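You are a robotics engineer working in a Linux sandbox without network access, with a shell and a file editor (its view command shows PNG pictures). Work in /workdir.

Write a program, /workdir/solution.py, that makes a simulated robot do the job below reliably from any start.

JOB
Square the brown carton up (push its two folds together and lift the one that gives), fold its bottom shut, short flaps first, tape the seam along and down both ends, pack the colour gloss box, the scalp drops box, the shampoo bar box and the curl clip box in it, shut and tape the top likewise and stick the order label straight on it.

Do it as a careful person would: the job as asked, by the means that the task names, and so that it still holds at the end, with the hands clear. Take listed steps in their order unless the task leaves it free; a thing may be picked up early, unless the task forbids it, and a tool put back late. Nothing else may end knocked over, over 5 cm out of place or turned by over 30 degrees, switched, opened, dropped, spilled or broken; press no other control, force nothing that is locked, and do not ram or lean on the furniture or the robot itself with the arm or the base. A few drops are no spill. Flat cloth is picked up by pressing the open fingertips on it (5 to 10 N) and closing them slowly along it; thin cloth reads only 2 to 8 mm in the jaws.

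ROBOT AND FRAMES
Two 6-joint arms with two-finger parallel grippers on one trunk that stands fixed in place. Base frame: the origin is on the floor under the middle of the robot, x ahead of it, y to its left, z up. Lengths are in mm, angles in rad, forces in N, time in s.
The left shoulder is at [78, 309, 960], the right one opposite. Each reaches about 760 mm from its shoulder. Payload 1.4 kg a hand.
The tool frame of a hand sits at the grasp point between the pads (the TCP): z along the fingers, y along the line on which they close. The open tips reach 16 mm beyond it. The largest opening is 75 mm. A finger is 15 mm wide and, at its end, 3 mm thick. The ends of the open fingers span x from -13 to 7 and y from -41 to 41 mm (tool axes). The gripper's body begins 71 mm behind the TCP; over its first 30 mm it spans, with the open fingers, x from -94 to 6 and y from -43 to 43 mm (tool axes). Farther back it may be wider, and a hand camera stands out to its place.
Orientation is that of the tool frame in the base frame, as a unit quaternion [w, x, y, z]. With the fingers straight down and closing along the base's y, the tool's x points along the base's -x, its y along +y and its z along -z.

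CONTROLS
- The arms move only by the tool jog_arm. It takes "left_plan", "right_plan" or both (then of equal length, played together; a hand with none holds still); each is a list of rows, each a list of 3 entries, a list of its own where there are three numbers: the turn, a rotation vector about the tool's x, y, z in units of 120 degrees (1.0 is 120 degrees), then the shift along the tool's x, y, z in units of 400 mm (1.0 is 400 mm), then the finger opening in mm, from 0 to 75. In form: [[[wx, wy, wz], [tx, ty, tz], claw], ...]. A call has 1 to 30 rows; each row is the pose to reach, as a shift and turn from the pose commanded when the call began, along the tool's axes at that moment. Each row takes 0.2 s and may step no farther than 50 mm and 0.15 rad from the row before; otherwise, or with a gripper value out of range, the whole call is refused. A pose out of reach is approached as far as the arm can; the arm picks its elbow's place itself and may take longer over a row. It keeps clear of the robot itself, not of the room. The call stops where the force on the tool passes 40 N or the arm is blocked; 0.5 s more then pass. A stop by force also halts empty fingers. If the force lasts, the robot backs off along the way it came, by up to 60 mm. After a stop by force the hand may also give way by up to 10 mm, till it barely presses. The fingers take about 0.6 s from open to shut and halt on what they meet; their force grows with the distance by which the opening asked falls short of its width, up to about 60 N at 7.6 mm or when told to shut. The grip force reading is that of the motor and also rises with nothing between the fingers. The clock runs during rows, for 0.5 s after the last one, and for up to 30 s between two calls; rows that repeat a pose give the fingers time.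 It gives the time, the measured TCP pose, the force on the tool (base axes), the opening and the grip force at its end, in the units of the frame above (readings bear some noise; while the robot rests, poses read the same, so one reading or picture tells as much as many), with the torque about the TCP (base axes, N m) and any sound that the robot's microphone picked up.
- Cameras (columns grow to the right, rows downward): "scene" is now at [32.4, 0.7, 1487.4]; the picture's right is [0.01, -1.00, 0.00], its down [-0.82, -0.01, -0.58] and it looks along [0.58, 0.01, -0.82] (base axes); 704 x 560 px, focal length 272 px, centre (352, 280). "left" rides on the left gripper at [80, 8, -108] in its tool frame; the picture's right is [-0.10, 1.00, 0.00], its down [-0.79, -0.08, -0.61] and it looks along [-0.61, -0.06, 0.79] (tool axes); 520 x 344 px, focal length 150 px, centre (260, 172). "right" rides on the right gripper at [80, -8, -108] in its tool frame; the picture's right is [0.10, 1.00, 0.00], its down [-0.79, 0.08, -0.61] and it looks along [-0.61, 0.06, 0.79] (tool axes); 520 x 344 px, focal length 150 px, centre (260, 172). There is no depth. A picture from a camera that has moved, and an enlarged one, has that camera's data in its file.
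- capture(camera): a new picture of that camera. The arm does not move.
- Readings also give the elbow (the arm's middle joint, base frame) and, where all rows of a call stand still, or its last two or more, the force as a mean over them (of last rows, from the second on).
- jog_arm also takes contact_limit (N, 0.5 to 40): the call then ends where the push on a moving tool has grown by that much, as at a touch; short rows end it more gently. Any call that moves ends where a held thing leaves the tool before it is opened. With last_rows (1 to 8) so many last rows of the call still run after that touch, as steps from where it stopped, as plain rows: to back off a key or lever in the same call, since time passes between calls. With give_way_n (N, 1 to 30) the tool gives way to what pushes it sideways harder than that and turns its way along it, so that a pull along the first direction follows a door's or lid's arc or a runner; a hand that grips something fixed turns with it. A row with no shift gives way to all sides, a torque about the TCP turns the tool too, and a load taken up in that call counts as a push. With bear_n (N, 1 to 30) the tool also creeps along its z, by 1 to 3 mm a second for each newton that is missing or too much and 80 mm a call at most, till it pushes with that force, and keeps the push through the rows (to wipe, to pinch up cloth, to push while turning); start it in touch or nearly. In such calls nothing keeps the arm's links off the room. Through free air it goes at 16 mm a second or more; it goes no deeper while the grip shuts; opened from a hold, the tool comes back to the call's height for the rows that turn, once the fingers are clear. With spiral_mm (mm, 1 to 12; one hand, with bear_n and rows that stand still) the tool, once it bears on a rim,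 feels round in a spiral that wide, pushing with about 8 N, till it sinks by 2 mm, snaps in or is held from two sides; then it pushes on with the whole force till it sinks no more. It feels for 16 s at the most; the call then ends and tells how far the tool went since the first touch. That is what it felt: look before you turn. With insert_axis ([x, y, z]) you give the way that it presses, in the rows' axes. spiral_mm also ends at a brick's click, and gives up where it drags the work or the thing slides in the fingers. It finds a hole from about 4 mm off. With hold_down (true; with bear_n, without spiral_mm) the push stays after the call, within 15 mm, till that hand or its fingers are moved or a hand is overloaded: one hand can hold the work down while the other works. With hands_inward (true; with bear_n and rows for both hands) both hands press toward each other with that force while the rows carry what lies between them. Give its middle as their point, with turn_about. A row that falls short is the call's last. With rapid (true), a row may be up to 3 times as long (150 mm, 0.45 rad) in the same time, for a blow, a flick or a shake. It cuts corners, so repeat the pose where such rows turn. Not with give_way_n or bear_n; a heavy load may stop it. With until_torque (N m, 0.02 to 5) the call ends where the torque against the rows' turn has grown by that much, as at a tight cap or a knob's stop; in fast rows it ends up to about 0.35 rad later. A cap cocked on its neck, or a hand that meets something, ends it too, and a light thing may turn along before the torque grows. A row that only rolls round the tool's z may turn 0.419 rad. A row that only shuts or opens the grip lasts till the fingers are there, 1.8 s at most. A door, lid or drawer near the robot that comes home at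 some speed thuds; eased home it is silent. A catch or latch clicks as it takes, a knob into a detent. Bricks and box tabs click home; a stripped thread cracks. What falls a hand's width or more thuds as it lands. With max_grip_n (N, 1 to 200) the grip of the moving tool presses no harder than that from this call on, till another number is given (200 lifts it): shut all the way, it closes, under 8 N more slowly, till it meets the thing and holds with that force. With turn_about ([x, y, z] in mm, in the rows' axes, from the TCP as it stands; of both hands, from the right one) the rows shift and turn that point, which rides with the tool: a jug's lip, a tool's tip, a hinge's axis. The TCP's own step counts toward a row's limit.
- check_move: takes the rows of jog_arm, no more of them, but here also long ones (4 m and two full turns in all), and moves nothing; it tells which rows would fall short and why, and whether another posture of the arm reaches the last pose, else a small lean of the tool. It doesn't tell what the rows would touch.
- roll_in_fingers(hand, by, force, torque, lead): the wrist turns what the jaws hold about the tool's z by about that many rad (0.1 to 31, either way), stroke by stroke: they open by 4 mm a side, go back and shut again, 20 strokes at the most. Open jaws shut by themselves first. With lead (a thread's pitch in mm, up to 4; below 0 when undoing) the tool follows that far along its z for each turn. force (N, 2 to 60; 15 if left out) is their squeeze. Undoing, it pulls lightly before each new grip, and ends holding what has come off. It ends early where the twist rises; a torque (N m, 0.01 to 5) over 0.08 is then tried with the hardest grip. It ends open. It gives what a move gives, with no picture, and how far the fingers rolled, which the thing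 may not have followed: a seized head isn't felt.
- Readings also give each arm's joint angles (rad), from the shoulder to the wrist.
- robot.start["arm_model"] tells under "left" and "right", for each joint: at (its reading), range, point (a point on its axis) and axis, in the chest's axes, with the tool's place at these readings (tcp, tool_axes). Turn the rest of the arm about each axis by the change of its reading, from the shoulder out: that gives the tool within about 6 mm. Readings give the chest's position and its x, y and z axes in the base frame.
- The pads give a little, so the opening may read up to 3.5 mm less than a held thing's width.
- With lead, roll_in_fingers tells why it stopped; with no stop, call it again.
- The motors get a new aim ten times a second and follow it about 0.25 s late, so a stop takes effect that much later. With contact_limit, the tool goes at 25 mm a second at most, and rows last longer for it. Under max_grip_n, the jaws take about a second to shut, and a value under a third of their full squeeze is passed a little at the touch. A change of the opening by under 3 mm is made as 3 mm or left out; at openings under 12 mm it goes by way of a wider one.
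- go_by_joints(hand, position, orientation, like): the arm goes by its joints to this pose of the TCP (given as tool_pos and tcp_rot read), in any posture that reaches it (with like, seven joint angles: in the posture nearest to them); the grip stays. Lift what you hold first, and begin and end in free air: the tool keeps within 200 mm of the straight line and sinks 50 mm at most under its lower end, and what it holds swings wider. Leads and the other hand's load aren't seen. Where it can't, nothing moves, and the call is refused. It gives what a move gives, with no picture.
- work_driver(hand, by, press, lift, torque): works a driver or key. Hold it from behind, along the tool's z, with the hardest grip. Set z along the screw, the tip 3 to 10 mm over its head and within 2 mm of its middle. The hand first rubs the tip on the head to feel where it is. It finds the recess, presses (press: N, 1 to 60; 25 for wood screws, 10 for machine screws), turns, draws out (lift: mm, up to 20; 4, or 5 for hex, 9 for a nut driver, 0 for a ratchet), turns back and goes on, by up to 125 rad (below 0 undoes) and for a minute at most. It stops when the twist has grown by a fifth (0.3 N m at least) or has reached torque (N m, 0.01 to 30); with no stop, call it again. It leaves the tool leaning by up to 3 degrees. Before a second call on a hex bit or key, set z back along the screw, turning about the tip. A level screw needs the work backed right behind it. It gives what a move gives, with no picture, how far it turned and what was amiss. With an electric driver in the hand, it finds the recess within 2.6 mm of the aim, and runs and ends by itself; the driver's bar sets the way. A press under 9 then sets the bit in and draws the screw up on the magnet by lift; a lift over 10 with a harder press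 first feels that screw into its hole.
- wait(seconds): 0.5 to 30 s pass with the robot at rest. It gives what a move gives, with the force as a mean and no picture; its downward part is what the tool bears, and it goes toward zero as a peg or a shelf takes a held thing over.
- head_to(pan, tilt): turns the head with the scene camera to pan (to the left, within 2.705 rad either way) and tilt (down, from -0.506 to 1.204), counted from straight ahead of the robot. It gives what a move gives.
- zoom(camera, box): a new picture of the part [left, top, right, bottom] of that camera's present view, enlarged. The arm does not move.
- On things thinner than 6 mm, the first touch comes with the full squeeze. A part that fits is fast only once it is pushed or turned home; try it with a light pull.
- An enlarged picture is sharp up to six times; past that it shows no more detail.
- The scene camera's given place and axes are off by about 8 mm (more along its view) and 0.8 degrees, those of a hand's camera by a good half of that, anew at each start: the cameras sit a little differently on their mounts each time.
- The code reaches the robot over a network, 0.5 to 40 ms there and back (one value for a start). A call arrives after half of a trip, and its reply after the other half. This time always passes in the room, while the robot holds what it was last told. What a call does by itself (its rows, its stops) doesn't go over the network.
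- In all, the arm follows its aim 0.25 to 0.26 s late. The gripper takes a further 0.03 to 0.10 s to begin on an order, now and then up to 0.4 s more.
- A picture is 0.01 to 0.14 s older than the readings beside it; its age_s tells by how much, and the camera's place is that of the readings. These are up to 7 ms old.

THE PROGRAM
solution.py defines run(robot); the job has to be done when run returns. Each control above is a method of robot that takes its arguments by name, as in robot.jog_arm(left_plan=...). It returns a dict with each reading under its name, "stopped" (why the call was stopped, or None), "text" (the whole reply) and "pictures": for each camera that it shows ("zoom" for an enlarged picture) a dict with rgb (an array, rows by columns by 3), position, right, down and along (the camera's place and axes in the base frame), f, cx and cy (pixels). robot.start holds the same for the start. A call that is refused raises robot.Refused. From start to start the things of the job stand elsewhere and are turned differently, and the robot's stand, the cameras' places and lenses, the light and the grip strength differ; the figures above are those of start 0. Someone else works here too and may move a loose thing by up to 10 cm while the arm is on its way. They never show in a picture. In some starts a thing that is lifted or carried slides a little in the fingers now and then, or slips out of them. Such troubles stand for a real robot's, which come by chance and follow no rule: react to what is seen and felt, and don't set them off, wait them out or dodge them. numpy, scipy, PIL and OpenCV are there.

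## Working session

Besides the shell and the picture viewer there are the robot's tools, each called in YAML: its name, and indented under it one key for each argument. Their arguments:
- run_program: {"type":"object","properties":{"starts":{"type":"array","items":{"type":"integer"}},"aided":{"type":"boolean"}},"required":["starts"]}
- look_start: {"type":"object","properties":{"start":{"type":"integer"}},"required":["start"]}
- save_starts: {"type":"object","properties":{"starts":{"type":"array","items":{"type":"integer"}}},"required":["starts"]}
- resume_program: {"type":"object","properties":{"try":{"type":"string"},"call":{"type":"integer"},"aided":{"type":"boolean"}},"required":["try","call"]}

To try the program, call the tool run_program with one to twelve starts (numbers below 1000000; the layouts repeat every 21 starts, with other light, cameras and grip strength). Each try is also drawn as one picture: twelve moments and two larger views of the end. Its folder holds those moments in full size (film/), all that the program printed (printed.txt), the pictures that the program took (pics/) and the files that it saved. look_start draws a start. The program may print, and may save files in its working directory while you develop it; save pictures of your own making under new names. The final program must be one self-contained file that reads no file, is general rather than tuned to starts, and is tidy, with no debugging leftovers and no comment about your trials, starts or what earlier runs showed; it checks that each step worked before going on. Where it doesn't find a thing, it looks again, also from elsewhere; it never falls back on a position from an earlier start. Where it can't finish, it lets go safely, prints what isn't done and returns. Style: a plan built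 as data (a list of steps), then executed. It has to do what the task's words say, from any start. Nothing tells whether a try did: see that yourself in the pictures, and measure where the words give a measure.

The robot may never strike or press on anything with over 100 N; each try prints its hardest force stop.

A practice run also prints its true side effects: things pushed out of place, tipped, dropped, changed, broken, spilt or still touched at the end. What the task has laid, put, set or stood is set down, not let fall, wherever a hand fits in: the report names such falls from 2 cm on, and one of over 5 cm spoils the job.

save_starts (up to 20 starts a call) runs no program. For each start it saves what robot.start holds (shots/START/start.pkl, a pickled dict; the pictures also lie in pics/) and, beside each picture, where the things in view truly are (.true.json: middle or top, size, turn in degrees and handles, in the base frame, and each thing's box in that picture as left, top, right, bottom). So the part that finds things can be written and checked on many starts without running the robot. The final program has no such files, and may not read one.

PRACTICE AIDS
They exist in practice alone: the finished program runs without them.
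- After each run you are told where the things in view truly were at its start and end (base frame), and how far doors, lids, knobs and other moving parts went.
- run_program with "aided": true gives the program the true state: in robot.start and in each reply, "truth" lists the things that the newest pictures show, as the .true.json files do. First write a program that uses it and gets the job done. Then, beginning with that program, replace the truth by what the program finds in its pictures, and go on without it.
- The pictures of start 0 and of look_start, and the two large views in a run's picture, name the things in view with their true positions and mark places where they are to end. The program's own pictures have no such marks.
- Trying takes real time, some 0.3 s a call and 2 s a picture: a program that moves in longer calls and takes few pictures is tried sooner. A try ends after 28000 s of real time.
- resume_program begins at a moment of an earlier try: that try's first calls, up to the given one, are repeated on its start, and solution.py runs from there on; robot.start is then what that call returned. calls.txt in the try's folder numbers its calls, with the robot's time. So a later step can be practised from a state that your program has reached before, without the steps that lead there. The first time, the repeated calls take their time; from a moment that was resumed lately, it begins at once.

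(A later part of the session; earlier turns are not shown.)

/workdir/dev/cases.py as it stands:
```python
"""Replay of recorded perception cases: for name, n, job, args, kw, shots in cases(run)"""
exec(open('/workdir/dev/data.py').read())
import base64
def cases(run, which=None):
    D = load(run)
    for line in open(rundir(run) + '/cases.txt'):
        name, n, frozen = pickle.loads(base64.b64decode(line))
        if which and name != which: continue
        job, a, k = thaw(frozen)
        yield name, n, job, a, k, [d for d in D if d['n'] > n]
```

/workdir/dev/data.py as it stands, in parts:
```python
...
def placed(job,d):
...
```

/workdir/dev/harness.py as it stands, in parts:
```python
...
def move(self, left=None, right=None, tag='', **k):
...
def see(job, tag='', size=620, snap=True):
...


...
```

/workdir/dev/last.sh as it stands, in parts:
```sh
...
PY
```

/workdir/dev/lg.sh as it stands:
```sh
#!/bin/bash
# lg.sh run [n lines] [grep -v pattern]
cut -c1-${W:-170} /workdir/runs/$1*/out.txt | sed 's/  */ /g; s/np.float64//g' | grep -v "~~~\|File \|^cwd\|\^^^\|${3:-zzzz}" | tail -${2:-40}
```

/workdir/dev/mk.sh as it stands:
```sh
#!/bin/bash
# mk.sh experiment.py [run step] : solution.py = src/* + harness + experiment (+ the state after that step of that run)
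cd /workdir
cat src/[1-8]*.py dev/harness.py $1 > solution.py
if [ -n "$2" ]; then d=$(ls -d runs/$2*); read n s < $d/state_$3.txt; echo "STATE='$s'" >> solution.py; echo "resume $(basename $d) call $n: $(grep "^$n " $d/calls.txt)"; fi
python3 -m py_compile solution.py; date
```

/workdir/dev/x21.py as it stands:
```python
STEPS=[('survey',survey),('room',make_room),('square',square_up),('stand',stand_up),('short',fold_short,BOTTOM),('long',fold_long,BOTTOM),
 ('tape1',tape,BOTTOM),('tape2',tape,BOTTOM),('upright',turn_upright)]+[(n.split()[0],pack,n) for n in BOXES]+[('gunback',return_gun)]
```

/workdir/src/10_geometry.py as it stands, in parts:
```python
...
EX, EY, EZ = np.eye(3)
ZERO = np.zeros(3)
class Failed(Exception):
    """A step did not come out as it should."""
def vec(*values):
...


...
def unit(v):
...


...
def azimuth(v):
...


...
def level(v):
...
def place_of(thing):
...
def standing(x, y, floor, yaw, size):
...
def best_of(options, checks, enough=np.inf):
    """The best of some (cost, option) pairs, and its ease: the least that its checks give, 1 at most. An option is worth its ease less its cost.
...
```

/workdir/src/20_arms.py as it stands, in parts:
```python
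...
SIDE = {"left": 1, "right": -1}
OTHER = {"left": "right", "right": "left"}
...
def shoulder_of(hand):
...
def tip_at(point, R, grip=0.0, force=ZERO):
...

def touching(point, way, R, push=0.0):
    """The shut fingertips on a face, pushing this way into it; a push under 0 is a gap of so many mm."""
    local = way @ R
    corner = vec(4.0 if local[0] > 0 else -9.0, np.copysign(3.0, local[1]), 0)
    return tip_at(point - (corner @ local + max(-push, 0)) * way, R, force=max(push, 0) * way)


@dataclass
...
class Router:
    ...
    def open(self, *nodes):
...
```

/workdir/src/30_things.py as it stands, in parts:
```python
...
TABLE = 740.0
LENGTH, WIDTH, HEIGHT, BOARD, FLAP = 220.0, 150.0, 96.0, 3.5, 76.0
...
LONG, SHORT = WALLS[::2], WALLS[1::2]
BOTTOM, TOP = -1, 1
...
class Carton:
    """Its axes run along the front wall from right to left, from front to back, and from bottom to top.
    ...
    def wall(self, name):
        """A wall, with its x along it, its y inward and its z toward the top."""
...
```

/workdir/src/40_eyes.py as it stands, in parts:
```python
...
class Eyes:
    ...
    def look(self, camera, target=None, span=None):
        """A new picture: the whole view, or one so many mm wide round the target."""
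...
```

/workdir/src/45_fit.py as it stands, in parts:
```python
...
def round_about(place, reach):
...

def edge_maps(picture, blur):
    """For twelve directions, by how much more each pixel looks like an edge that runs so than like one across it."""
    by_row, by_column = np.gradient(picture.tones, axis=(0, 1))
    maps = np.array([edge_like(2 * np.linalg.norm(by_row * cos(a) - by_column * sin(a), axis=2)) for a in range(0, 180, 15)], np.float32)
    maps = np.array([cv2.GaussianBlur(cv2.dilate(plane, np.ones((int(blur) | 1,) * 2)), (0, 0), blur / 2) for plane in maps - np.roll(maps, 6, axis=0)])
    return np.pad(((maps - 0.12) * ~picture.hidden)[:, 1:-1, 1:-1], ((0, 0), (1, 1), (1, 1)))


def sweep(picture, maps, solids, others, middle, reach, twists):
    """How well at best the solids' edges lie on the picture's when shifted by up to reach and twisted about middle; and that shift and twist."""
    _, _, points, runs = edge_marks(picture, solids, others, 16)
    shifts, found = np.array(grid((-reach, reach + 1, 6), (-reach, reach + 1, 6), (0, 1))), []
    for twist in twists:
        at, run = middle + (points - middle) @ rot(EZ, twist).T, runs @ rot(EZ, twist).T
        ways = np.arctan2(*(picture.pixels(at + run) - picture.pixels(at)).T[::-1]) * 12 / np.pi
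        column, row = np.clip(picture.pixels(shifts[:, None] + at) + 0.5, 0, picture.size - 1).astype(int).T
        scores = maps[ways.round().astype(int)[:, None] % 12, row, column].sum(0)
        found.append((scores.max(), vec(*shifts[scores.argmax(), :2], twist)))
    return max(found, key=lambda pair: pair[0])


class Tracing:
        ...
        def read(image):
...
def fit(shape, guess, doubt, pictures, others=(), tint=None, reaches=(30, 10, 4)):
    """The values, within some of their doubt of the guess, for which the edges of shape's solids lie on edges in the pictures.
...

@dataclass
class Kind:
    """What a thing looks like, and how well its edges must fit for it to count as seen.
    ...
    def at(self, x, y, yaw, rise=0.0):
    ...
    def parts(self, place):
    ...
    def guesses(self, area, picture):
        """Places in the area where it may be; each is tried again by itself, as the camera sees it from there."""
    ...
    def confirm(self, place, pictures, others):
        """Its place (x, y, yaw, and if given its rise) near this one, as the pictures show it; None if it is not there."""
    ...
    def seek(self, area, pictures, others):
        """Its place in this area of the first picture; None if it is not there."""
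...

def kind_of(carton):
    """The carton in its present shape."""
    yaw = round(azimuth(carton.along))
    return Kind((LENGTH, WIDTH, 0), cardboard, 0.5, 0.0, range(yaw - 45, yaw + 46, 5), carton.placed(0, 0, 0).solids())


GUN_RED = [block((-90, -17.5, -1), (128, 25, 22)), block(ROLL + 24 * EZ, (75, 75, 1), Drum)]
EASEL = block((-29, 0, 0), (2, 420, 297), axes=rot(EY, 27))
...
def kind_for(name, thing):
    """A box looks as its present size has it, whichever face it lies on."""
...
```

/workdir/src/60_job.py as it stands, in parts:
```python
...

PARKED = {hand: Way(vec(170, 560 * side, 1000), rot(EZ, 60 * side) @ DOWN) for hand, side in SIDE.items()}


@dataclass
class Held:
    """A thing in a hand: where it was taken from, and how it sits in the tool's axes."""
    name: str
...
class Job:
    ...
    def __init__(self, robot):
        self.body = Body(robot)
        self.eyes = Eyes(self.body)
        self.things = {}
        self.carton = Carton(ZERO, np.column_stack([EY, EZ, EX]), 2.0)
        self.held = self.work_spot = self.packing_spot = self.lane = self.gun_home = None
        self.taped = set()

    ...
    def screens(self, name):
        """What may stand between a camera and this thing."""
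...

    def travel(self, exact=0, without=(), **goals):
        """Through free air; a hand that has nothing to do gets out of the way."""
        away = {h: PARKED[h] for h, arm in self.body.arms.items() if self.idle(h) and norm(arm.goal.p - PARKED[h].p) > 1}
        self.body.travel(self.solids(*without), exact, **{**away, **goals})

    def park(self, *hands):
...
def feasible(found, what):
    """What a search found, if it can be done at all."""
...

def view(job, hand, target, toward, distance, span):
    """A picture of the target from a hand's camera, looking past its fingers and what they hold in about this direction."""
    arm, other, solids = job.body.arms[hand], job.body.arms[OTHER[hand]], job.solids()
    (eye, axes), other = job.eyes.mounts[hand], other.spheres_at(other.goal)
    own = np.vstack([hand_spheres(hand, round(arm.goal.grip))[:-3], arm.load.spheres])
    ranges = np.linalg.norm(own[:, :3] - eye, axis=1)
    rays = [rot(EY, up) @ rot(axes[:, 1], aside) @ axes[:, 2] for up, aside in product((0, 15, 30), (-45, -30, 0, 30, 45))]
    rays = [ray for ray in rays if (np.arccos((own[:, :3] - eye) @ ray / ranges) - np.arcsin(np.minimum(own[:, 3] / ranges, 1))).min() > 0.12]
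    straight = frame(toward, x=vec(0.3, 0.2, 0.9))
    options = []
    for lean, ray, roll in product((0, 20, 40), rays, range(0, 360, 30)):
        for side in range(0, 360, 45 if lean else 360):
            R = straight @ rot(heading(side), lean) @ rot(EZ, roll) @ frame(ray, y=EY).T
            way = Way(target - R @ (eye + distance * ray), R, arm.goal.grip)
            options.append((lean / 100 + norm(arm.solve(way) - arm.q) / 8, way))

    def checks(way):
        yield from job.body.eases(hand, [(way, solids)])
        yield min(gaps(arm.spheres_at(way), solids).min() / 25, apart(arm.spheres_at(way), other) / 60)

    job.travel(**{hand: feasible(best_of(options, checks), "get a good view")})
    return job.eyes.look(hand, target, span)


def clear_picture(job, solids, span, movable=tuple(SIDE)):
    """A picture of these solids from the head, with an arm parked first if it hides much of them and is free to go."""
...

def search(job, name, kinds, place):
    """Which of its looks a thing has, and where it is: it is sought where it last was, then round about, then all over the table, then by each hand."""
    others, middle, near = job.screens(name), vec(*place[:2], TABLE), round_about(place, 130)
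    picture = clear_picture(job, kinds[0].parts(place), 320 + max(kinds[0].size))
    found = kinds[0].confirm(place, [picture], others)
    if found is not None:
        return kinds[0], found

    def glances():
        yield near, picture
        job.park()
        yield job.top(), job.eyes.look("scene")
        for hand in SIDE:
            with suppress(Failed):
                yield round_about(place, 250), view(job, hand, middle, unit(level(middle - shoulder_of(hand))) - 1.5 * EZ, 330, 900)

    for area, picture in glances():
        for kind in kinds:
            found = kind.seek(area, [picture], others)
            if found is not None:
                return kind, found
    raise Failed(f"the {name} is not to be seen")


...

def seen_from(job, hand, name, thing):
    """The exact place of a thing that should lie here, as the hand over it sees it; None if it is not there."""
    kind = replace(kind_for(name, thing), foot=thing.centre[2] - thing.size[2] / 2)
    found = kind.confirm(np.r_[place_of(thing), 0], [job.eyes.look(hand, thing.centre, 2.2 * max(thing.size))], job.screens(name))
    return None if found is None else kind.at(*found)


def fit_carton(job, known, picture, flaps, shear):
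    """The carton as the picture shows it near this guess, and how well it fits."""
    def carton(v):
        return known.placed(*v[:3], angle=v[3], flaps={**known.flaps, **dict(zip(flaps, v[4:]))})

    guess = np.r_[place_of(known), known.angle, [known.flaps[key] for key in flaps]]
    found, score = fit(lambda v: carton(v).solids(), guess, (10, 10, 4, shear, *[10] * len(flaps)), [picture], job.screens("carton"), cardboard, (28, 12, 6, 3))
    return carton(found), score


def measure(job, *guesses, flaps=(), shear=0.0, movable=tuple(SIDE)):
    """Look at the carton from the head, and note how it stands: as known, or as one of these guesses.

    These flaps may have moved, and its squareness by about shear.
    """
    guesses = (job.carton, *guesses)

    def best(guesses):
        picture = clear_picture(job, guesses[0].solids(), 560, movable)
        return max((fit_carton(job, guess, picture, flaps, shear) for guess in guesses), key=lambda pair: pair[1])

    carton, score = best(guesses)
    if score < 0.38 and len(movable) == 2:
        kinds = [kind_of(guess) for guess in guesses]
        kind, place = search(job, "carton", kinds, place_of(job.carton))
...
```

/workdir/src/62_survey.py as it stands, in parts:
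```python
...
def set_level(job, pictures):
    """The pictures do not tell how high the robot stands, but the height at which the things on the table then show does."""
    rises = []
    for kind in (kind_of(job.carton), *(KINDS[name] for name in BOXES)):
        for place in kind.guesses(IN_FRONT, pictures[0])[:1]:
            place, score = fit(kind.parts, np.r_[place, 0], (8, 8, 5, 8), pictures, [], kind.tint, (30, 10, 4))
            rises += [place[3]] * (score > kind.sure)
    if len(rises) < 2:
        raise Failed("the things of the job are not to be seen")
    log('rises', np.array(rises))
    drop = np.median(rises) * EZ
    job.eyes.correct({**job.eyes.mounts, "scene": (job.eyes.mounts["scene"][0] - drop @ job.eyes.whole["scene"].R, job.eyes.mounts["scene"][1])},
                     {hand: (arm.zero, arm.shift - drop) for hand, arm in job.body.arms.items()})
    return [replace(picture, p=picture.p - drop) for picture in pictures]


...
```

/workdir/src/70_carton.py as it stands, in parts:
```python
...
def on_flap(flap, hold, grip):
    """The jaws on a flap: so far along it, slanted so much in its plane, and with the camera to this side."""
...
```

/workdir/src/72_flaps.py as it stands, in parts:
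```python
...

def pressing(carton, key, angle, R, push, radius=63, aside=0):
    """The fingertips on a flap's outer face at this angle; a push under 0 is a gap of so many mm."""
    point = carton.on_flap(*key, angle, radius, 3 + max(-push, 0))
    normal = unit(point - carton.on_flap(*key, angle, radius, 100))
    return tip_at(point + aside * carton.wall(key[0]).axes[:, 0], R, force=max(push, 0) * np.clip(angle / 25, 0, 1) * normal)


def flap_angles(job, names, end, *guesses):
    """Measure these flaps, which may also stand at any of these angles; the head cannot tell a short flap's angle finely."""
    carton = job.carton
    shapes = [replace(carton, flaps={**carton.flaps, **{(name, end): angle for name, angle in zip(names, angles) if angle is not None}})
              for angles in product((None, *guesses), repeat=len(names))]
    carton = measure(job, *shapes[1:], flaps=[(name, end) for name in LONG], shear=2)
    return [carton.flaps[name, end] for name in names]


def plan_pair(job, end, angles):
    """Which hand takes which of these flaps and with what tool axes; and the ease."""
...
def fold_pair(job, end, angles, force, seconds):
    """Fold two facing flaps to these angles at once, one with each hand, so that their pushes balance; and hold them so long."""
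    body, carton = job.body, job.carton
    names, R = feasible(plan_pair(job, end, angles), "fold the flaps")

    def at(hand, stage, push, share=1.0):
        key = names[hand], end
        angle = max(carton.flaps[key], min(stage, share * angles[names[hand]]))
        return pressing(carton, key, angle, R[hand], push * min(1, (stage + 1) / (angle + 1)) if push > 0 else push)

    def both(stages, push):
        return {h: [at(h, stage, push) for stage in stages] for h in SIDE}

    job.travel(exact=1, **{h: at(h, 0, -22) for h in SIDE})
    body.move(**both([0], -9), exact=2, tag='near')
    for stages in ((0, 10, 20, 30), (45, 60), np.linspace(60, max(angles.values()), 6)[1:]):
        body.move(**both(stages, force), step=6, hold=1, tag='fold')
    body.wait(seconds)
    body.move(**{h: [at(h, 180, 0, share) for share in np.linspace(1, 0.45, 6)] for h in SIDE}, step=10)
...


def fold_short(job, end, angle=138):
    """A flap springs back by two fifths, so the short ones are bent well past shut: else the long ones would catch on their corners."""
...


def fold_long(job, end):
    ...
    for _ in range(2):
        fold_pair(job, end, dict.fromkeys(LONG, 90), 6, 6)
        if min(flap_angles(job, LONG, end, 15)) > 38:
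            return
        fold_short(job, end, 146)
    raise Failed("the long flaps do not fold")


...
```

```bash
cd /workdir && python3 - <<'EOF'
s=open('src/60_job.py').read()
a=s.index('def search(job'); b=s.index('def seen_from')
s=s[:a]+'''def glances(job, solids, span, movable=tuple(SIDE)):
    """Pictures in which a thing should show, each with how far from its last place to seek it there:
    one close up from the head, and if the arms are free a wide one and one from each hand, high over all that may stand on the table."""
    yield clear_picture(job, solids, span, movable), 120
    if len(movable) == 2:
        middle = np.mean([solid.centre for solid in solids], 0)
        job.park()
        yield job.eyes.look("scene", middle, span + 500), 330
        for hand in SIDE:
            with suppress(Failed):
                yield view(job, hand, middle, unit(level(middle - shoulder_of(hand))) - 1.2 * EZ, 450, 1000, [ABOVE_THE_TABLE]), 330


def find(job, name):
    thing = job.things[name]
    kind, place, others = kind_for(name, thing), place_of(thing), job.screens(name)
    for picture, reach in glances(job, kind.parts(place), 320 + max(kind.size)):
        found = kind.confirm(place, [picture], others)
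        if found is None:
            found = kind.seek(round_about(place, reach), [picture], others)
        if found is not None:
            job.things[name] = kind.at(*found)
            return job.things[name]
    raise Failed(f"the {name} is not to be seen")


'''+s[b:]
a=s.index('def fit_carton')
s=s[:a]+'''def fit_carton(job, known, picture, flaps, shear):
    """The carton as the picture shows it near this guess, and how well it fits."""
    def carton(v):
        return known.placed(*v[:3], angle=v[3], flaps={**known.flaps, **dict(zip(flaps, v[4:]))})

    guess = np.r_[place_of(known), known.angle, [known.flaps[key] for key in flaps]]
    found, score = fit(lambda v: carton(v).solids(), guess, (6, 6, 3, shear, *[10] * len(flaps)), [picture], job.screens("carton"), reaches=(24, 10, 5, 3))
    return carton(found), score


def measure(job, *guesses, flaps=(), shear=0.0, movable=tuple(SIDE)):
    """Look at the carton and note how it stands: as known, or as one of these guesses. These flaps may have moved, and its squareness by about shear."""
    for picture, reach in glances(job, job.carton.solids(), 600, movable):
        maps, twists = edge_maps(picture), range(-reach // 4, reach // 4 + 1, 4)
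        moved = [guess.placed(*place_of(guess) + sweep(picture, maps, guess.solids(), job.screens("carton"), guess.centre, reach, twists))
                 for guess in (job.carton, *guesses)]
        carton, score = max((fit_carton(job, guess, picture, flaps, shear) for guess in (job.carton, *moved)), key=lambda pair: pair[1])
        if score > 0.39:
            job.carton = carton
            return carton
    raise Failed("the carton is not as it should be")


'''
s=s.replace('''def view(job, hand, target, toward, distance, span):
    """A picture of the target from a hand's camera, looking past its fingers and what they hold in about this direction."""
    arm, other, solids = job.body.arms[hand], job.body.arms[OTHER[hand]], job.solids()''','''def view(job, hand, target, toward, distance, span, shun=()):
    """A picture of the target from a hand's camera, looking past its fingers and what they hold in about this direction."""
    arm, other, solids = job.body.arms[hand], job.body.arms[OTHER[hand]], [*job.solids(), *shun]''')
s=s.replace('''    job.travel(**{hand: feasible(best_of(options, checks), "get a good view")})''','''    job.travel(shun=shun, **{hand: feasible(best_of(options, checks), "get a good view")})''')
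s=s.replace('def travel(self, exact=0, without=(), **goals):','def travel(self, exact=0, shun=(), **goals):').replace('self.body.travel(self.solids(*without), exact,','self.body.travel([*self.solids(), *shun], exact,')
s=s.replace('''for hand, side in SIDE.items()}


@dataclass
class Held''','''for hand, side in SIDE.items()}
ABOVE_THE_TABLE = standing(620, -100, TABLE, 0, (700, 760, HEIGHT + 2 * FLAP))


@dataclass
class Held''')
open('src/60_job.py','w').write(s)
s=open('src/45_fit.py').read()
s=s.replace('def edge_maps(picture, blur):','def edge_maps(picture):').replace('''    by_row, by_column = np.gradient(picture.tones, axis=(0, 1))
''','''    (by_row, by_column), blur = np.gradient(picture.tones, axis=(0, 1)), max(picture.f / 140, 2)
''')
s=s.replace('''"""How well at best the solids' edges lie on the picture's when shifted by up to reach and twisted about middle; and that shift and twist."""''','''"""The shift (x, y) of up to reach and the twist about middle with which the solids' edges best lie on the picture's."""''')
s=s.replace("    return max(found, key=lambda pair: pair[0])\n","    return max(found, key=lambda pair: pair[0])[1]\n")
s=s.replace('''def kind_of(carton):
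    """The carton in its present shape."""
    yaw = round(azimuth(carton.along))
    return Kind((LENGTH, WIDTH, 0), cardboard, 0.5, 0.0, range(yaw - 45, yaw + 46, 5), carton.placed(0, 0, 0).solids())


''','''FLAT = Carton(ZERO, np.column_stack([EY, EZ, EX]), 2.0)
FLAT_KIND = Kind((LENGTH, WIDTH, 0), cardboard, 0.5, 0.0, range(45, 136, 5), FLAT.placed(0, 0, 0).solids())
''')
open('src/45_fit.py','w').write(s)
s=open('src/60_job.py').read()
s=s.replace("self.carton = Carton(ZERO, np.column_stack([EY, EZ, EX]), 2.0)","self.carton = FLAT"); open('src/60_job.py','w').write(s)
s=open('src/62_survey.py').read()
s=s.replace("kind_of(job.carton)","FLAT_KIND"); open('src/62_survey.py','w').write(s)

s=open('src/20_arms.py').read()
a=s.index('def touching'); b=s.index('@dataclass\nclass Load')
s=s[:a]+'''def touching(point, way, R, push=0.0):
    """The shut fingertips' foremost corner on a face, pushing this way into it; a push under 0 is a gap of so many mm."""
    corner = vec(-2.5, 0, 0) + vec(6.5, 3, 0) * np.clip(5 * way @ R, -1, 1)
    return tip_at(point - R @ corner - max(-push, 0) * way, R, force=max(push, 0) * way)


'''+s[b:]
open('src/20_arms.py','w').write(s)
s=open('src/72_flaps.py').read()
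a=s.index('def pressing'); b=s.index('def flap_angles')
s=s[:a]+'''def pressing(carton, key, angle, R, push, radius=60, aside=0):
    """The fingertips on a flap's outer face at this angle; a push under 0 is a gap of so many mm."""
    point = carton.on_flap(*key, angle, radius) + aside * carton.wall(key[0]).axes[:, 0]
    normal = carton.on_flap(*key, angle, radius) - carton.on_flap(*key, angle, radius, 1)
    return touching(point, normal, R, push * np.clip(angle / 25, 0, 1) if push > 0 else push)


'''+s[b:]
s=s.replace("def fold_short(job, end, angle=138)","def fold_short(job, end, angle=144)").replace("fold_short(job, end, 146)","fold_short(job, end, 150)")
open('src/72_flaps.py','w').write(s)
EOF
grep -n "without=\|kind_of\|search(" src/*.py; dev/mk.sh dev/x21.py 063_start12 stand
```

```text
resume 063_start12 call 193: 193 378.4 s zoom
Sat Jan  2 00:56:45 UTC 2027
```

resume_program:
  try: "063_start12"
  call: 193
  aided: true

```text
start 12: the program ran to its end; ended at 493 s after 46 calls; force stops 0; side effects: none; picture: runs/066_start12/film.png
truly, at the start (base frame, mm): brown carton middle [440.0, -145.0, 742.0], turned -90.0 degrees; colour gloss box middle [359.0, 245.0, 758.0], turned 14.0 degrees; brown carton inside top [398.0, -145.0, 818.0], turned -90.0 degrees; scalp drops box middle [491.0, 96.0, 758.0], turned 84.0 degrees; shampoo bar box middle [310.0, 81.0, 755.0], turned -53.0 degrees; curl clip box middle [533.0, 201.0, 752.0], turned -28.0 degrees; order label middle [590.0, 80.0, 815.0], turned -90.0 degrees; brown carton left bottom flap middle [358.0, -110.0, 748.0], turned to 0.0 degrees (shut 90.0, open 0.0); brown carton front bottom flap middle [354.0, -145.0, 742.0], turned to 0.0 degrees (shut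 90.0, open 0.0); brown carton left wall middle [440.0, -110.0, 748.0], turned to 2.0 degrees (shut 90.0, open 0.0); brown carton back bottom flap middle [354.0, -295.0, 751.0], turned to 0.0 degrees (shut 90.0, open 0.0); brown carton left top flap middle [522.0, -110.0, 748.0], turned to 0.0 degrees (shut 90.0, open 0.0); brown carton front top flap middle [526.0, -145.0, 742.0], turned to 0.0 degrees (shut 90.0, open 0.0); brown carton back wall middle [440.0, -295.0, 751.0], turned to 178.0 degrees (shut 90.0, open 0.0); brown carton back top flap middle [526.0, -295.0, 751.0], turned to 0.0 degrees (shut 90.0, open 0.0); label feeder middle [616.0, 80.0, 777.0], turned -90.0 degrees
truly, at the end (base frame, mm): brown carton middle [322.0, -167.0, 864.0], turned -73.0 degrees; colour gloss box middle [359.0, 245.0, 758.0], turned 14.0 degrees; brown carton inside top [395.0, -145.0, 906.0], turned -73.0 degrees; scalp drops box middle [491.0, 96.0, 758.0], turned 84.0 degrees; shampoo bar box middle [438.0, 334.0, 755.0], turned 96.0 degrees; curl clip box middle [533.0, 201.0, 752.0], turned -28.0 degrees; order label middle [590.0, 80.0, 815.0], turned -90.0 degrees; brown carton back bottom flap middle [465.0, -130.0, 950.0], turned to 8.9 degrees (shut 90.0, open 0.0); brown carton right bottom flap middle [419.0, -218.0, 910.0], turned to 88.1 degrees (shut 90.0, open 0.0); brown carton back wall middle [471.0, -128.0, 864.0], turned to 92.4 degrees (shut 90.0, open 0.0); brown carton front bottom flap middle [336.0, -163.0, 948.0], turned to 22.0 degrees (shut 90.0, open 0.0); brown carton right wall middle [429.0, -255.0, 864.0], turned to 87.6 degrees (shut 90.0, open 0.0); brown carton left bottom flap middle [373.0, -78.0, 906.0], turned to 92.8 degrees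 (shut 90.0, open 0.0); brown carton left wall middle [364.0, -41.0, 864.0], turned to 87.6 degrees (shut 90.0, open 0.0); brown carton back top flap middle [470.0, -128.0, 778.0], turned to 1.4 degrees (shut 90.0, open 0.0); brown carton front top flap middle [323.0, -167.0, 778.0], turned to 1.3 degrees (shut 90.0, open 0.0)
truly, parts that move: brown carton left bottom flap turns from 90 (shut) to 0 (open) degrees: 0 at the start, 0 to 155.9 on the way, 92.8 at the end; brown carton front bottom flap turns from 90 (shut) to 0 (open) degrees: 0 at the start, -1.9 to 31.5 on the way, 22 at the end; brown carton left wall turns from 90 (shut) to 0 (open) degrees: 2 at the start, 2 to 89.5 on the way, 87.6 at the end; brown carton back bottom flap turns from 90 (shut) to 0 (open) degrees: 0 at the start, -1.7 to 28.3 on the way, 8.9 at the end; brown carton left top flap turns from 90 (shut) to 0 (open) degrees: 0 at the start, 0 to 0 on the way, 0 at the end; brown carton front top flap turns from 90 (shut) to 0 (open) degrees: 0 at the start, 0 to 1.3 on the way, 1.3 at the end; brown carton back wall turns from 90 (shut) to 0 (open) degrees: 178 at the start, 90.5 to 178 on the way, 92.4 at the end; brown carton back top flap turns from 90 (shut) to 0 (open) degrees: 0 at the start, -1.3 to 4.2 on the way, 1.4 at the end
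failed in long
```

```bash
cd /workdir && W=230 dev/lg.sh 066 40; python3 - <<'EOF'
from PIL import Image
import glob
fs=sorted(glob.glob('/workdir/runs/066_start12/film/*.png')); print([f[-11:] for f in fs], Image.open(fs[0]).size)
EOF
dev/last.sh 3 0.6
```

```text
 fold #203 t=399.4 l tip=[406.7 -35. 934.9] e=[-1.6 5.9 -2.2] re=[1.1 0.8 0.8] w=0.0
 fold #203 t=399.4 r tip=[ 442.1 -168.4 939.7] e=[-5. -4. -0.3] re=[-0.8 1.4 -0.1] w=0.0
 fold #204 t=403.4 l tip=[402.4 -30. 856.5] e=[-6.8 5.4 -5.4] re=[1.9 1.5 0.3] w=0.0
 fold #204 t=403.4 r tip=[ 444.9 -180.4 860.1] e=[-2.7 -6.9 -2.2] re=[-1.8 1.1 -0.5] w=0.0
 seen #208 [ 432. -103.4 864. ] psi=103.5 ang=88.2 rb=89 bb=-2 lb=89 s=[0.5, 0.51, 0.47, 0.45, 0.42] moved=[5.5 1.4] -0.7
 TRUE #208 [ 436.5 -105. 864. ] psi=103.7 ang=87.4 rb=94 lb=94 up=[ 0. -0.] n=11
== short done #208 t=414.0 cpu=10.5
 seen #209 [ 432. -103.4 864. ] psi=103.5 ang=88.2 rb=89 bb=-2 lb=89 s=[0.5, 0.5] moved=[0. 0.] 0.0
 TRUE #209 [ 436.5 -105. 864. ] psi=103.7 ang=87.4 rb=94 lb=94 up=[ 0. -0.] n=11
aim 1.0 [('l', 1.0, [0.18, -0.56, -0.81], [0.88, 0.46, -0.12]), ('r', 1.0, [0.18, 0.56, -0.81], [-0.98, 0.06, -0.18])]
aim 1.0 [('l', 1.0, [0.37, -0.64, -0.67], [-0.92, -0.14, -0.37]), ('r', 1.0, [0.35, 0.2, -0.91], [-0.5, 0.87, -0.0])]
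 ?? #214 l e=[0.6 0.5 5.2] p=[ 326.6 -115. 988.9] q=[1.0, 0.36, 1.55, 0.61, 1.42, -1.57] dq=[ 0.1 0.6 -0. 0.1 0. -0. ] cmd=[ 0.4 -1.5 -1.6 1.6 0.9 -0.8] apart=71 trunk=78
 near #217 t=438.9 l tip=[ 341.2 -121.1 970.9] e=[-0.3 0.2 0.1] re=[ 0.2 0. -0.2] w=0.0
 near #217 t=438.9 r tip=[521.3 -82.3 972.2] e=[-0. 1.4 -1.7] re=[ 0. -0.1 0.1] w=0.0
 fold #218 t=441.3 l tip=[ 376.2 -115.1 962.2] e=[-4.8 -0.3 -3.5] re=[-0. 1.4 -0.5] w=0.0
 fold #218 t=441.3 r tip=[488.3 -90.7 964. ] e=[ 4.9 1.3 -3.4] re=[ 0.4 -0.7 0. ] w=0.0
 fold #219 t=443.2 l tip=[410.6 -91.2 921.6] e=[ 6.1 18.7 -23.5] re=[4. 1.5 2.9] w=0.0
 fold #219 t=443.2 r tip=[ 441. -108.2 926.7] e=[-18.9 -10. -18.5] re=[-3.3 6.3 -0.9] w=0.0
 fold #220 t=446.2 l tip=[408.9 -99.5 916. ] e=[-5.7 8.1 0.5] re=[0.3 3.3 1.2] w=0.0
 fold #220 t=446.2 r tip=[ 445.2 -106.7 897.8] e=[ -6.2 -6.7 -17.8] re=[-2.5 2.2 0.2] w=0.0
 seen #227 [ 352.4 -118.1 864. ] psi=90.8 ang=88.1 fb=22 rb=89 bb=8 lb=89 s=[0.26, 0.44, 0.49, 0.51, 0.56] moved=[-79.6 -14.7] -12.7
 TRUE #227 [ 355.2 -119. 864. ] psi=91.2 ang=87.9 fb=22 rb=88 bb=8 lb=93 up=[-0.1 -0. ] n=11
 seen #228 [ 352.2 -118.2 864. ] psi=90.8 ang=88.2 fb=22 rb=89 bb=8 lb=89 s=[0.56, 0.57] moved=[-0.2 -0.1] -0.1
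 TRUE #228 [ 355.2 -119. 864. ] psi=91.2 ang=87.9 fb=22 rb=88 bb=8 lb=93 up=[-0.1 -0. ] n=11
hold right (0, -30, 1) [ 418.4 -150. 105. ] 0.96
 ?? #232 r e=[ 4.6 -4. 5.8] p=[ 427.3 -123.6 965.4] q=[0.16, 0.24, 1.81, 0.85, 1.08, 1.73] dq=[ 0.5 0.7 0.4 0.3 -0.6 0.4] cmd=[ 1.4 2.7 1.9 1.4 -1.8 -0.1] apart=496 trunk=180
 clamped #233 t=486.3 r tip=[ 431.4 -111.9 954.2] e=[ 6.5 -0.5 8.3] re=[ 0.5 -1.8 -0.4] w=4.1
 led #234 t=488.1 r tip=[ 487.2 -121.1 954.1] e=[ 0.6 4.7 -3.9] re=[ 0.6 1.5 -1.3] w=3.0
 set #236 t=490.6 r tip=[ 489.1 -121. 949.7] e=[2.1 4.6 6.7] re=[ 1.2 -1.3 0.3] w=3.0
 ?? set #236 r e=[2.1 4.6 6.7] p=[ 489.1 -129.5 963.2] q=[0.1, 0.66, 1.21, 1.21, 1.01, 1.38] dq=[-0.3 0.5 0.1 0.8 1.1 -0.1] cmd=[-0.8 3.4 2.2 2.2 2.4 -0.7] apart=543 trunk=156
 seen #239 [ 393.3 -147.5 864. ] psi=106.9 ang=88.0 fb=22 rb=89 bb=8 lb=89 s=[0.53, 0.52, 0.52] moved=[-25.1 2.5] 1.9
 TRUE #239 [ 396.5 -147.7 864. ] psi=107.0 ang=87.6 fb=22 rb=88 bb=9 lb=93 up=[-0. -0.] n=11
aim -0.0 [('l', (-0.0), [0.57, -0.48, -0.67], [-0.62, 0.29, -0.73]), ('r', (0.3), [-0.1, -0.18, -0.98], [0.51, -0.86, 0.1])]
 if g.get('RETRY') else step(job, *args)
 fold_short(job, end, 150)
 fold_pair(job, end, dict.fromkeys(SHORT, angle), 4.5, 6)
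 names, R = feasible(plan_pair(job, end, angles), "fold the flaps")
 raise Failed(f"no way to {what}")
<run_path>.Failed: no way to fold the flaps

['00_378s.png', '01_378s.png', '02_399s.png', '03_399s.png', '04_432s.png', '05_432s.png', '06_456s.png', '07_456s.png', '08_481s.png', '09_481s.png', '10_493s.png', '11_493s.png'] (640, 400)
/workdir/runs/066_start12/ 7
```

View /workdir/v/a.png

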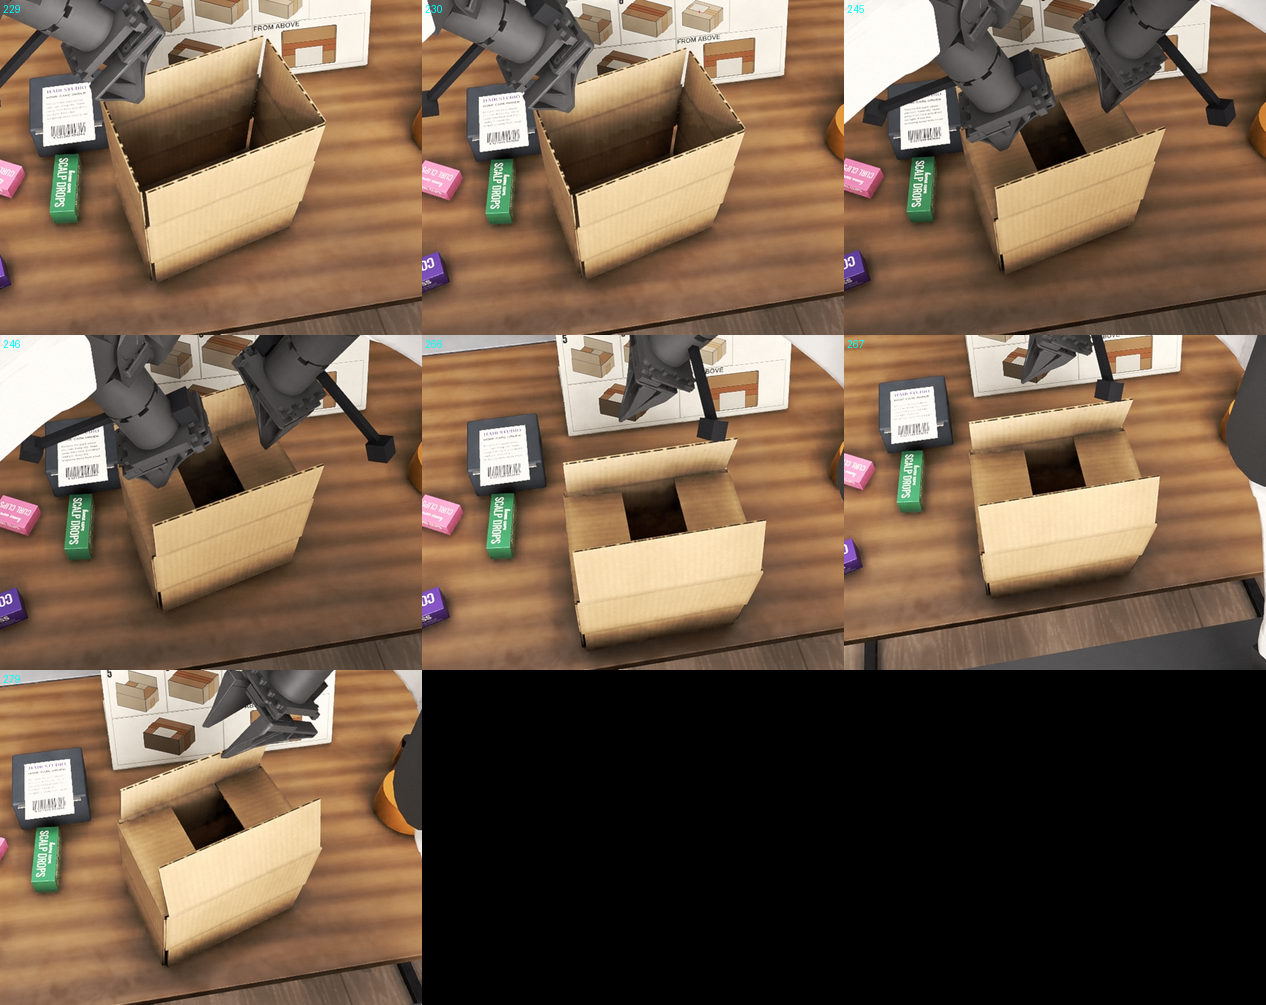

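```bash
cd /workdir && cat > dev/x22.py <<'EOF'
def probe(job):
    body, carton, end = job.body, job.carton, BOTTOM
    angles = dict.fromkeys(LONG, 90)
    names, R = feasible(plan_pair(job, end, angles), "fold the flaps")
    at = lambda h, a, push: pressing(carton, (names[h], end), a, R[h], push)
    job.travel(exact=1, **{h: at(h, 0, -22) for h in SIDE})
    body.move(**{h: at(h, 0, -9) for h in SIDE}, exact=2, tag='near')
    for stages in ((0, 10, 20), (30,), (36,), (42,), (48,), (54,)):
        body.move(**{h: [at(h, a, 6) for a in stages] for h in SIDE}, step=6, hold=1, tag='fold')
        see(job, str(stages), 400)
STEPS=[('short',None),('probe',probe)]
EOF
dev/mk.sh dev/x22.py 066_start12 short
```

```text
resume 066_start12 call 208: 208 414.1 s zoom
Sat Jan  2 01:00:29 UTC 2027
```

resume_program:
  try: "066_start12"
  call: 208
  aided: true

```text
start 12: the program ran to its end; ended at 441 s after 21 calls; force stops 0; side effects: po carton back bottom is still touched; po carton front bottom is still touched; picture: runs/067_start12/film.png
truly, at the start (base frame, mm): brown carton middle [440.0, -145.0, 742.0], turned -90.0 degrees; colour gloss box middle [359.0, 245.0, 758.0], turned 14.0 degrees; brown carton inside top [398.0, -145.0, 818.0], turned -90.0 degrees; scalp drops box middle [491.0, 96.0, 758.0], turned 84.0 degrees; shampoo bar box middle [310.0, 81.0, 755.0], turned -53.0 degrees; curl clip box middle [533.0, 201.0, 752.0], turned -28.0 degrees; order label middle [590.0, 80.0, 815.0], turned -90.0 degrees; brown carton left bottom flap middle [358.0, -110.0, 748.0], turned to 0.0 degrees (shut 90.0, open 0.0); brown carton front bottom flap middle [354.0, -145.0, 742.0], turned to 0.0 degrees (shut 90.0, open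 0.0); brown carton left wall middle [440.0, -110.0, 748.0], turned to 2.0 degrees (shut 90.0, open 0.0); brown carton back bottom flap middle [354.0, -295.0, 751.0], turned to 0.0 degrees (shut 90.0, open 0.0); brown carton left top flap middle [522.0, -110.0, 748.0], turned to 0.0 degrees (shut 90.0, open 0.0); brown carton front top flap middle [526.0, -145.0, 742.0], turned to 0.0 degrees (shut 90.0, open 0.0); brown carton back wall middle [440.0, -295.0, 751.0], turned to 178.0 degrees (shut 90.0, open 0.0); brown carton back top flap middle [526.0, -295.0, 751.0], turned to 0.0 degrees (shut 90.0, open 0.0); label feeder middle [616.0, 80.0, 777.0], turned -90.0 degrees
truly, at the end (base frame, mm): brown carton middle [349.0, -118.0, 864.0], turned -80.0 degrees; colour gloss box middle [359.0, 245.0, 758.0], turned 14.0 degrees; brown carton inside top [424.0, -104.0, 906.0], turned -80.0 degrees; scalp drops box middle [491.0, 96.0, 758.0], turned 84.0 degrees; shampoo bar box middle [438.0, 334.0, 755.0], turned 96.0 degrees; order label middle [590.0, 80.0, 815.0], turned -90.0 degrees; brown carton back bottom flap middle [473.0, -101.0, 938.0], turned to 47.0 degrees (shut 90.0, open 0.0); brown carton front bottom flap middle [382.0, -112.0, 928.0], turned to 64.6 degrees (shut 90.0, open 0.0); brown carton left bottom flap middle [410.0, -35.0, 906.0], turned to 93.2 degrees (shut 90.0, open 0.0); brown carton right bottom flap middle [440.0, -179.0, 909.0], turned to 88.6 degrees (shut 90.0, open 0.0); brown carton back wall middle [501.0, -96.0, 864.0], turned to 92.6 degrees (shut 90.0, open 0.0); brown carton left wall middle [405.0, 3.0, 864.0], turned to 87.4 degrees (shut 90.0, open 0.0); brown carton right wall middle [445.0, -217.0, 864.0],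 turned to 87.4 degrees (shut 90.0, open 0.0); brown carton front top flap middle [353.0, -117.0, 778.0], turned to 6.0 degrees (shut 90.0, open 0.0); brown carton left top flap middle [405.0, 3.0, 781.0], turned to 0.0 degrees (shut 90.0, open 0.0); brown carton right top flap middle [445.0, -217.0, 781.0], turned to -0.0 degrees (shut 90.0, open 0.0)
truly, parts that move: brown carton left bottom flap turns from 90 (shut) to 0 (open) degrees: 0 at the start, 0 to 155.9 on the way, 93.2 at the end; brown carton front bottom flap turns from 90 (shut) to 0 (open) degrees: 0 at the start, -1.9 to 64.6 on the way, 64.6 at the end; brown carton left wall turns from 90 (shut) to 0 (open) degrees: 2 at the start, 2 to 87.5 on the way, 87.4 at the end; brown carton back bottom flap turns from 90 (shut) to 0 (open) degrees: 0 at the start, -1.7 to 47 on the way, 47 at the end; brown carton left top flap turns from 90 (shut) to 0 (open) degrees: 0 at the start, 0 to 0 on the way, 0 at the end; brown carton front top flap turns from 90 (shut) to 0 (open) degrees: 0 at the start, 0 to 6.1 on the way, 6 at the end; brown carton back wall turns from 90 (shut) to 0 (open) degrees: 178 at the start, 92.5 to 178 on the way, 92.6 at the end; brown carton back top flap turns from 90 (shut) to 0 (open) degrees: 0 at the start, -0.3 to 1.8 on the way, 0.5 at the end
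```

```bash
cd /workdir && W=230 dev/lg.sh 067 24; dev/last.sh 3 0.7 1
```

```text
aim 1.0 [('l', 1.0, [0.18, -0.56, -0.81], [0.88, 0.46, -0.12]), ('r', 1.0, [0.18, 0.56, -0.81], [-0.98, 0.06, -0.18])]
aim 1.0 [('l', 1.0, [0.37, -0.64, -0.67], [-0.92, -0.14, -0.37]), ('r', 1.0, [0.35, 0.2, -0.91], [-0.5, 0.87, -0.0])]
 ?? #213 r e=[-1.9 -0.1 -5.3] p=[529.2 -89.7 981.6] q=[0.23, 0.86, 0.71, 1.22, 1.04, 0.33] dq=[-0. -0.2 -0.8 0.1 0. -0. ] cmd=[ 0.3 1.3 -0.3 1.1 -1.1 -0.6] apart=71 trunk=139
 near #216 t=432.2 l tip=[ 341. -122.6 972.7] e=[-0.6 -1.2 1.8] re=[-0.3 0.1 0.1] w=0.0
 near #216 t=432.2 r tip=[521.3 -83.3 975. ] e=[-0.1 0.3 1.1] re=[ 0. -0.3 0.1] w=0.0
 fold #217 t=434.2 l tip=[ 363.6 -117.8 967.1] e=[-7.3 -1.8 -1.9] re=[-0.2 1.4 -0.9] w=0.0
 fold #217 t=434.2 r tip=[496.6 -90.1 965.5] e=[ 4.1 -0.1 -5.8] re=[-0.7 0.3 -0.2] w=0.0
 TRUE (0, 10, 20) #219 [ 432.7 -105.2 864. ] psi=100.5 ang=87.5 fb=16 rb=88 bb=21 lb=93 up=[ 0. -0.] n=11
 fold #220 t=435.5 l tip=[ 380.4 -116. 966. ] e=[-0.8 -1.1 0.1] re=[-0.5 0.5 -0.3] w=0.0
 fold #220 t=435.5 r tip=[489.5 -91.6 963.1] e=[ 6.1 0.6 -4.1] re=[-0.3 -1. -0.2] w=0.0
 TRUE (30,) #221 [ 432. -105.8 864. ] psi=100.4 ang=87.4 fb=32 rb=88 bb=28 lb=93 up=[-0. 0.] n=11
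 fold #222 t=436.7 l tip=[ 392.8 -112.9 964.1] e=[5.6 1.4 0.9] re=[-0.5 -0.3 0.5] w=0.0
 fold #222 t=436.7 r tip=[482.5 -92.8 962.1] e=[ 4.4 0.6 -1.8] re=[-0.2 -0.5 -0.1] w=0.0
 TRUE (36,) #223 [ 427. -106.8 864. ] psi=100.4 ang=87.4 fb=45 ft=4 rb=88 bb=30 lb=93 up=[-0. 0.] n=11
 fold #224 t=438.0 l tip=[ 399.8 -110.6 960. ] e=[7.3 3.1 0.1] re=[-0.1 -0.4 0.8] w=0.0
 fold #224 t=438.0 r tip=[478.7 -93.5 960.1] e=[ 5.4 1. -0.1] re=[-0.1 -0.8 -0.1] w=0.0
 TRUE (42,) #225 [ 426.1 -107. 864. ] psi=100.5 ang=87.4 fb=52 ft=5 rb=88 bb=34 lb=93 up=[-0. 0.] n=11
 fold #226 t=439.2 l tip=[ 403.5 -108.8 952.1] e=[ 6.3 3.9 -3.6] re=[ 0.3 -0.7 0.7] w=0.0
 fold #226 t=439.2 r tip=[471.4 -94.9 956.1] e=[2.6 0.7 0.3] re=[-0.1 -0.5 -0.1] w=0.0
 TRUE (48,) #227 [ 424.7 -107. 864. ] psi=100.6 ang=87.4 fb=59 ft=6 rb=88 bb=41 lb=93 up=[-0.1 -0. ] n=11
 fold #228 t=440.5 l tip=[ 407. -108.8 946.5] e=[ 6. 2.8 -4.3] re=[ 0.7 -0.5 0.8] w=0.0
 fold #228 t=440.5 r tip=[467.8 -95.3 953.2] e=[3. 1.2 2.1] re=[ 0. -0.3 -0. ] w=0.0
 TRUE (54,) #229 [ 424.9 -107. 864. ] psi=100.5 ang=87.4 fb=65 ft=6 rb=89 bb=47 lb=93 up=[-0. 0.] n=11
== probe done #229 t=440.5 cpu=6.8
/workdir/runs/067_start12/ 6
```

View /workdir/v/a.png

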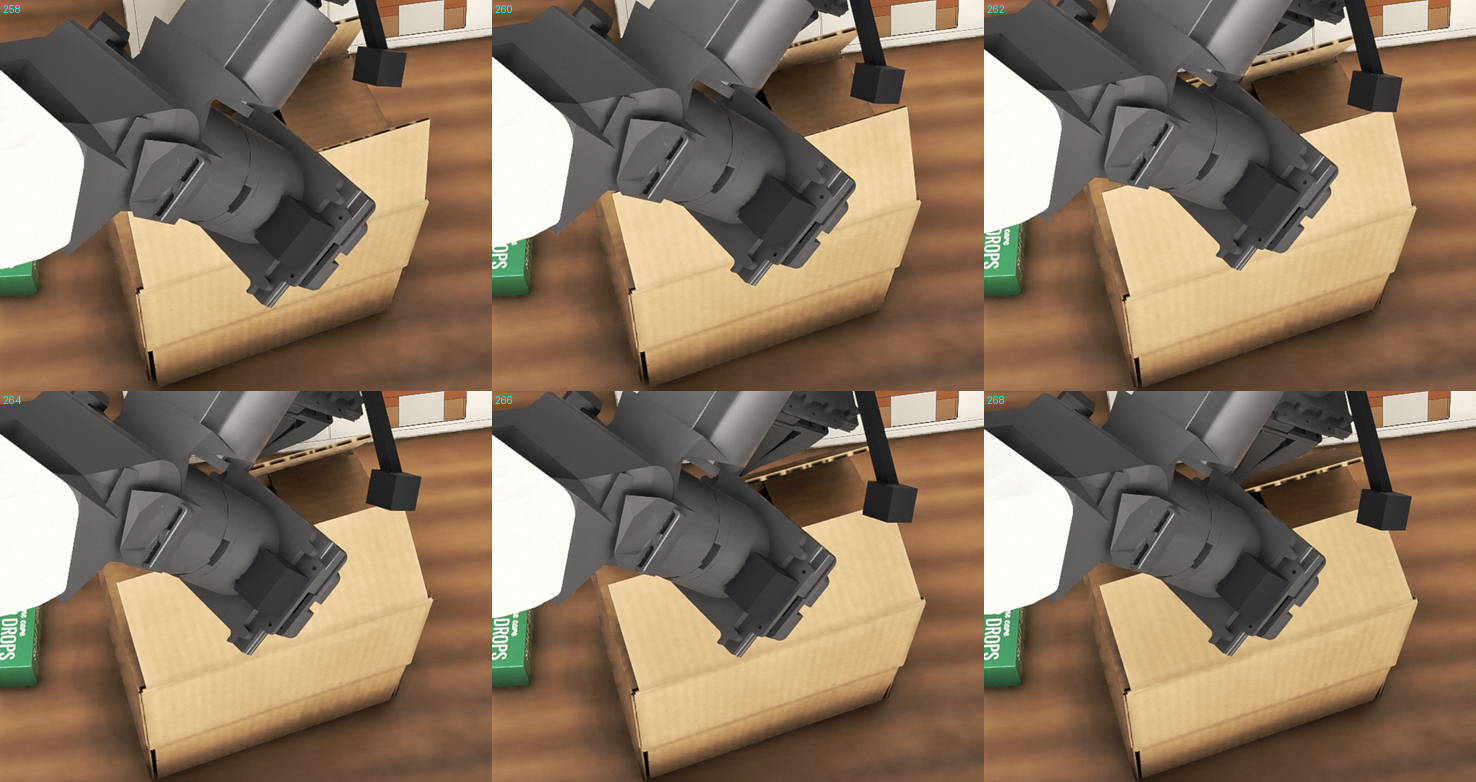

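```bash
cd /workdir && python3 - <<'EOF'
s=open('src/72_flaps.py').read()
a=s.index('def pressing'); b=s.index('def flap_angles')
s=s[:a]+'''def pressing(carton, key, angle, R, push, radius=None, aside=0):
    """The fingertips on a flap's outer face at this angle, low enough not to slip over its edge; a push under 0 is a gap of so many mm."""
    radius = radius or (48 if key[0] in LONG else 55)
    point = carton.on_flap(*key, angle, radius) + aside * carton.wall(key[0]).axes[:, 0]
    normal = carton.on_flap(*key, angle, radius) - carton.on_flap(*key, angle, radius, 1)
    return touching(point, normal, R, push * np.clip(angle / 25, 0, 1) if push > 0 else push)


'''+s[b:]
s=s.replace("def fold_short(job, end, angle=144)","def fold_short(job, end, force=5.5)").replace("fold_short(job, end, 150)","fold_short(job, end, 7)")
s=s.replace("dict.fromkeys(SHORT, angle), 4.5, 6)","dict.fromkeys(SHORT, 138), force, 6)").replace("dict.fromkeys(LONG, 90), 6, 6)","dict.fromkeys(LONG, 90), 7, 6)")
s=s.replace("force), step=6, hold=1, tag='fold')","force), step=4, hold=1, tag='fold')")
open('src/72_flaps.py','w').write(s)
EOF
dev/mk.sh dev/x21.py 063_start12 stand
```

```text
resume 063_start12 call 193: 193 378.4 s zoom
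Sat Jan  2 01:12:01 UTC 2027
```

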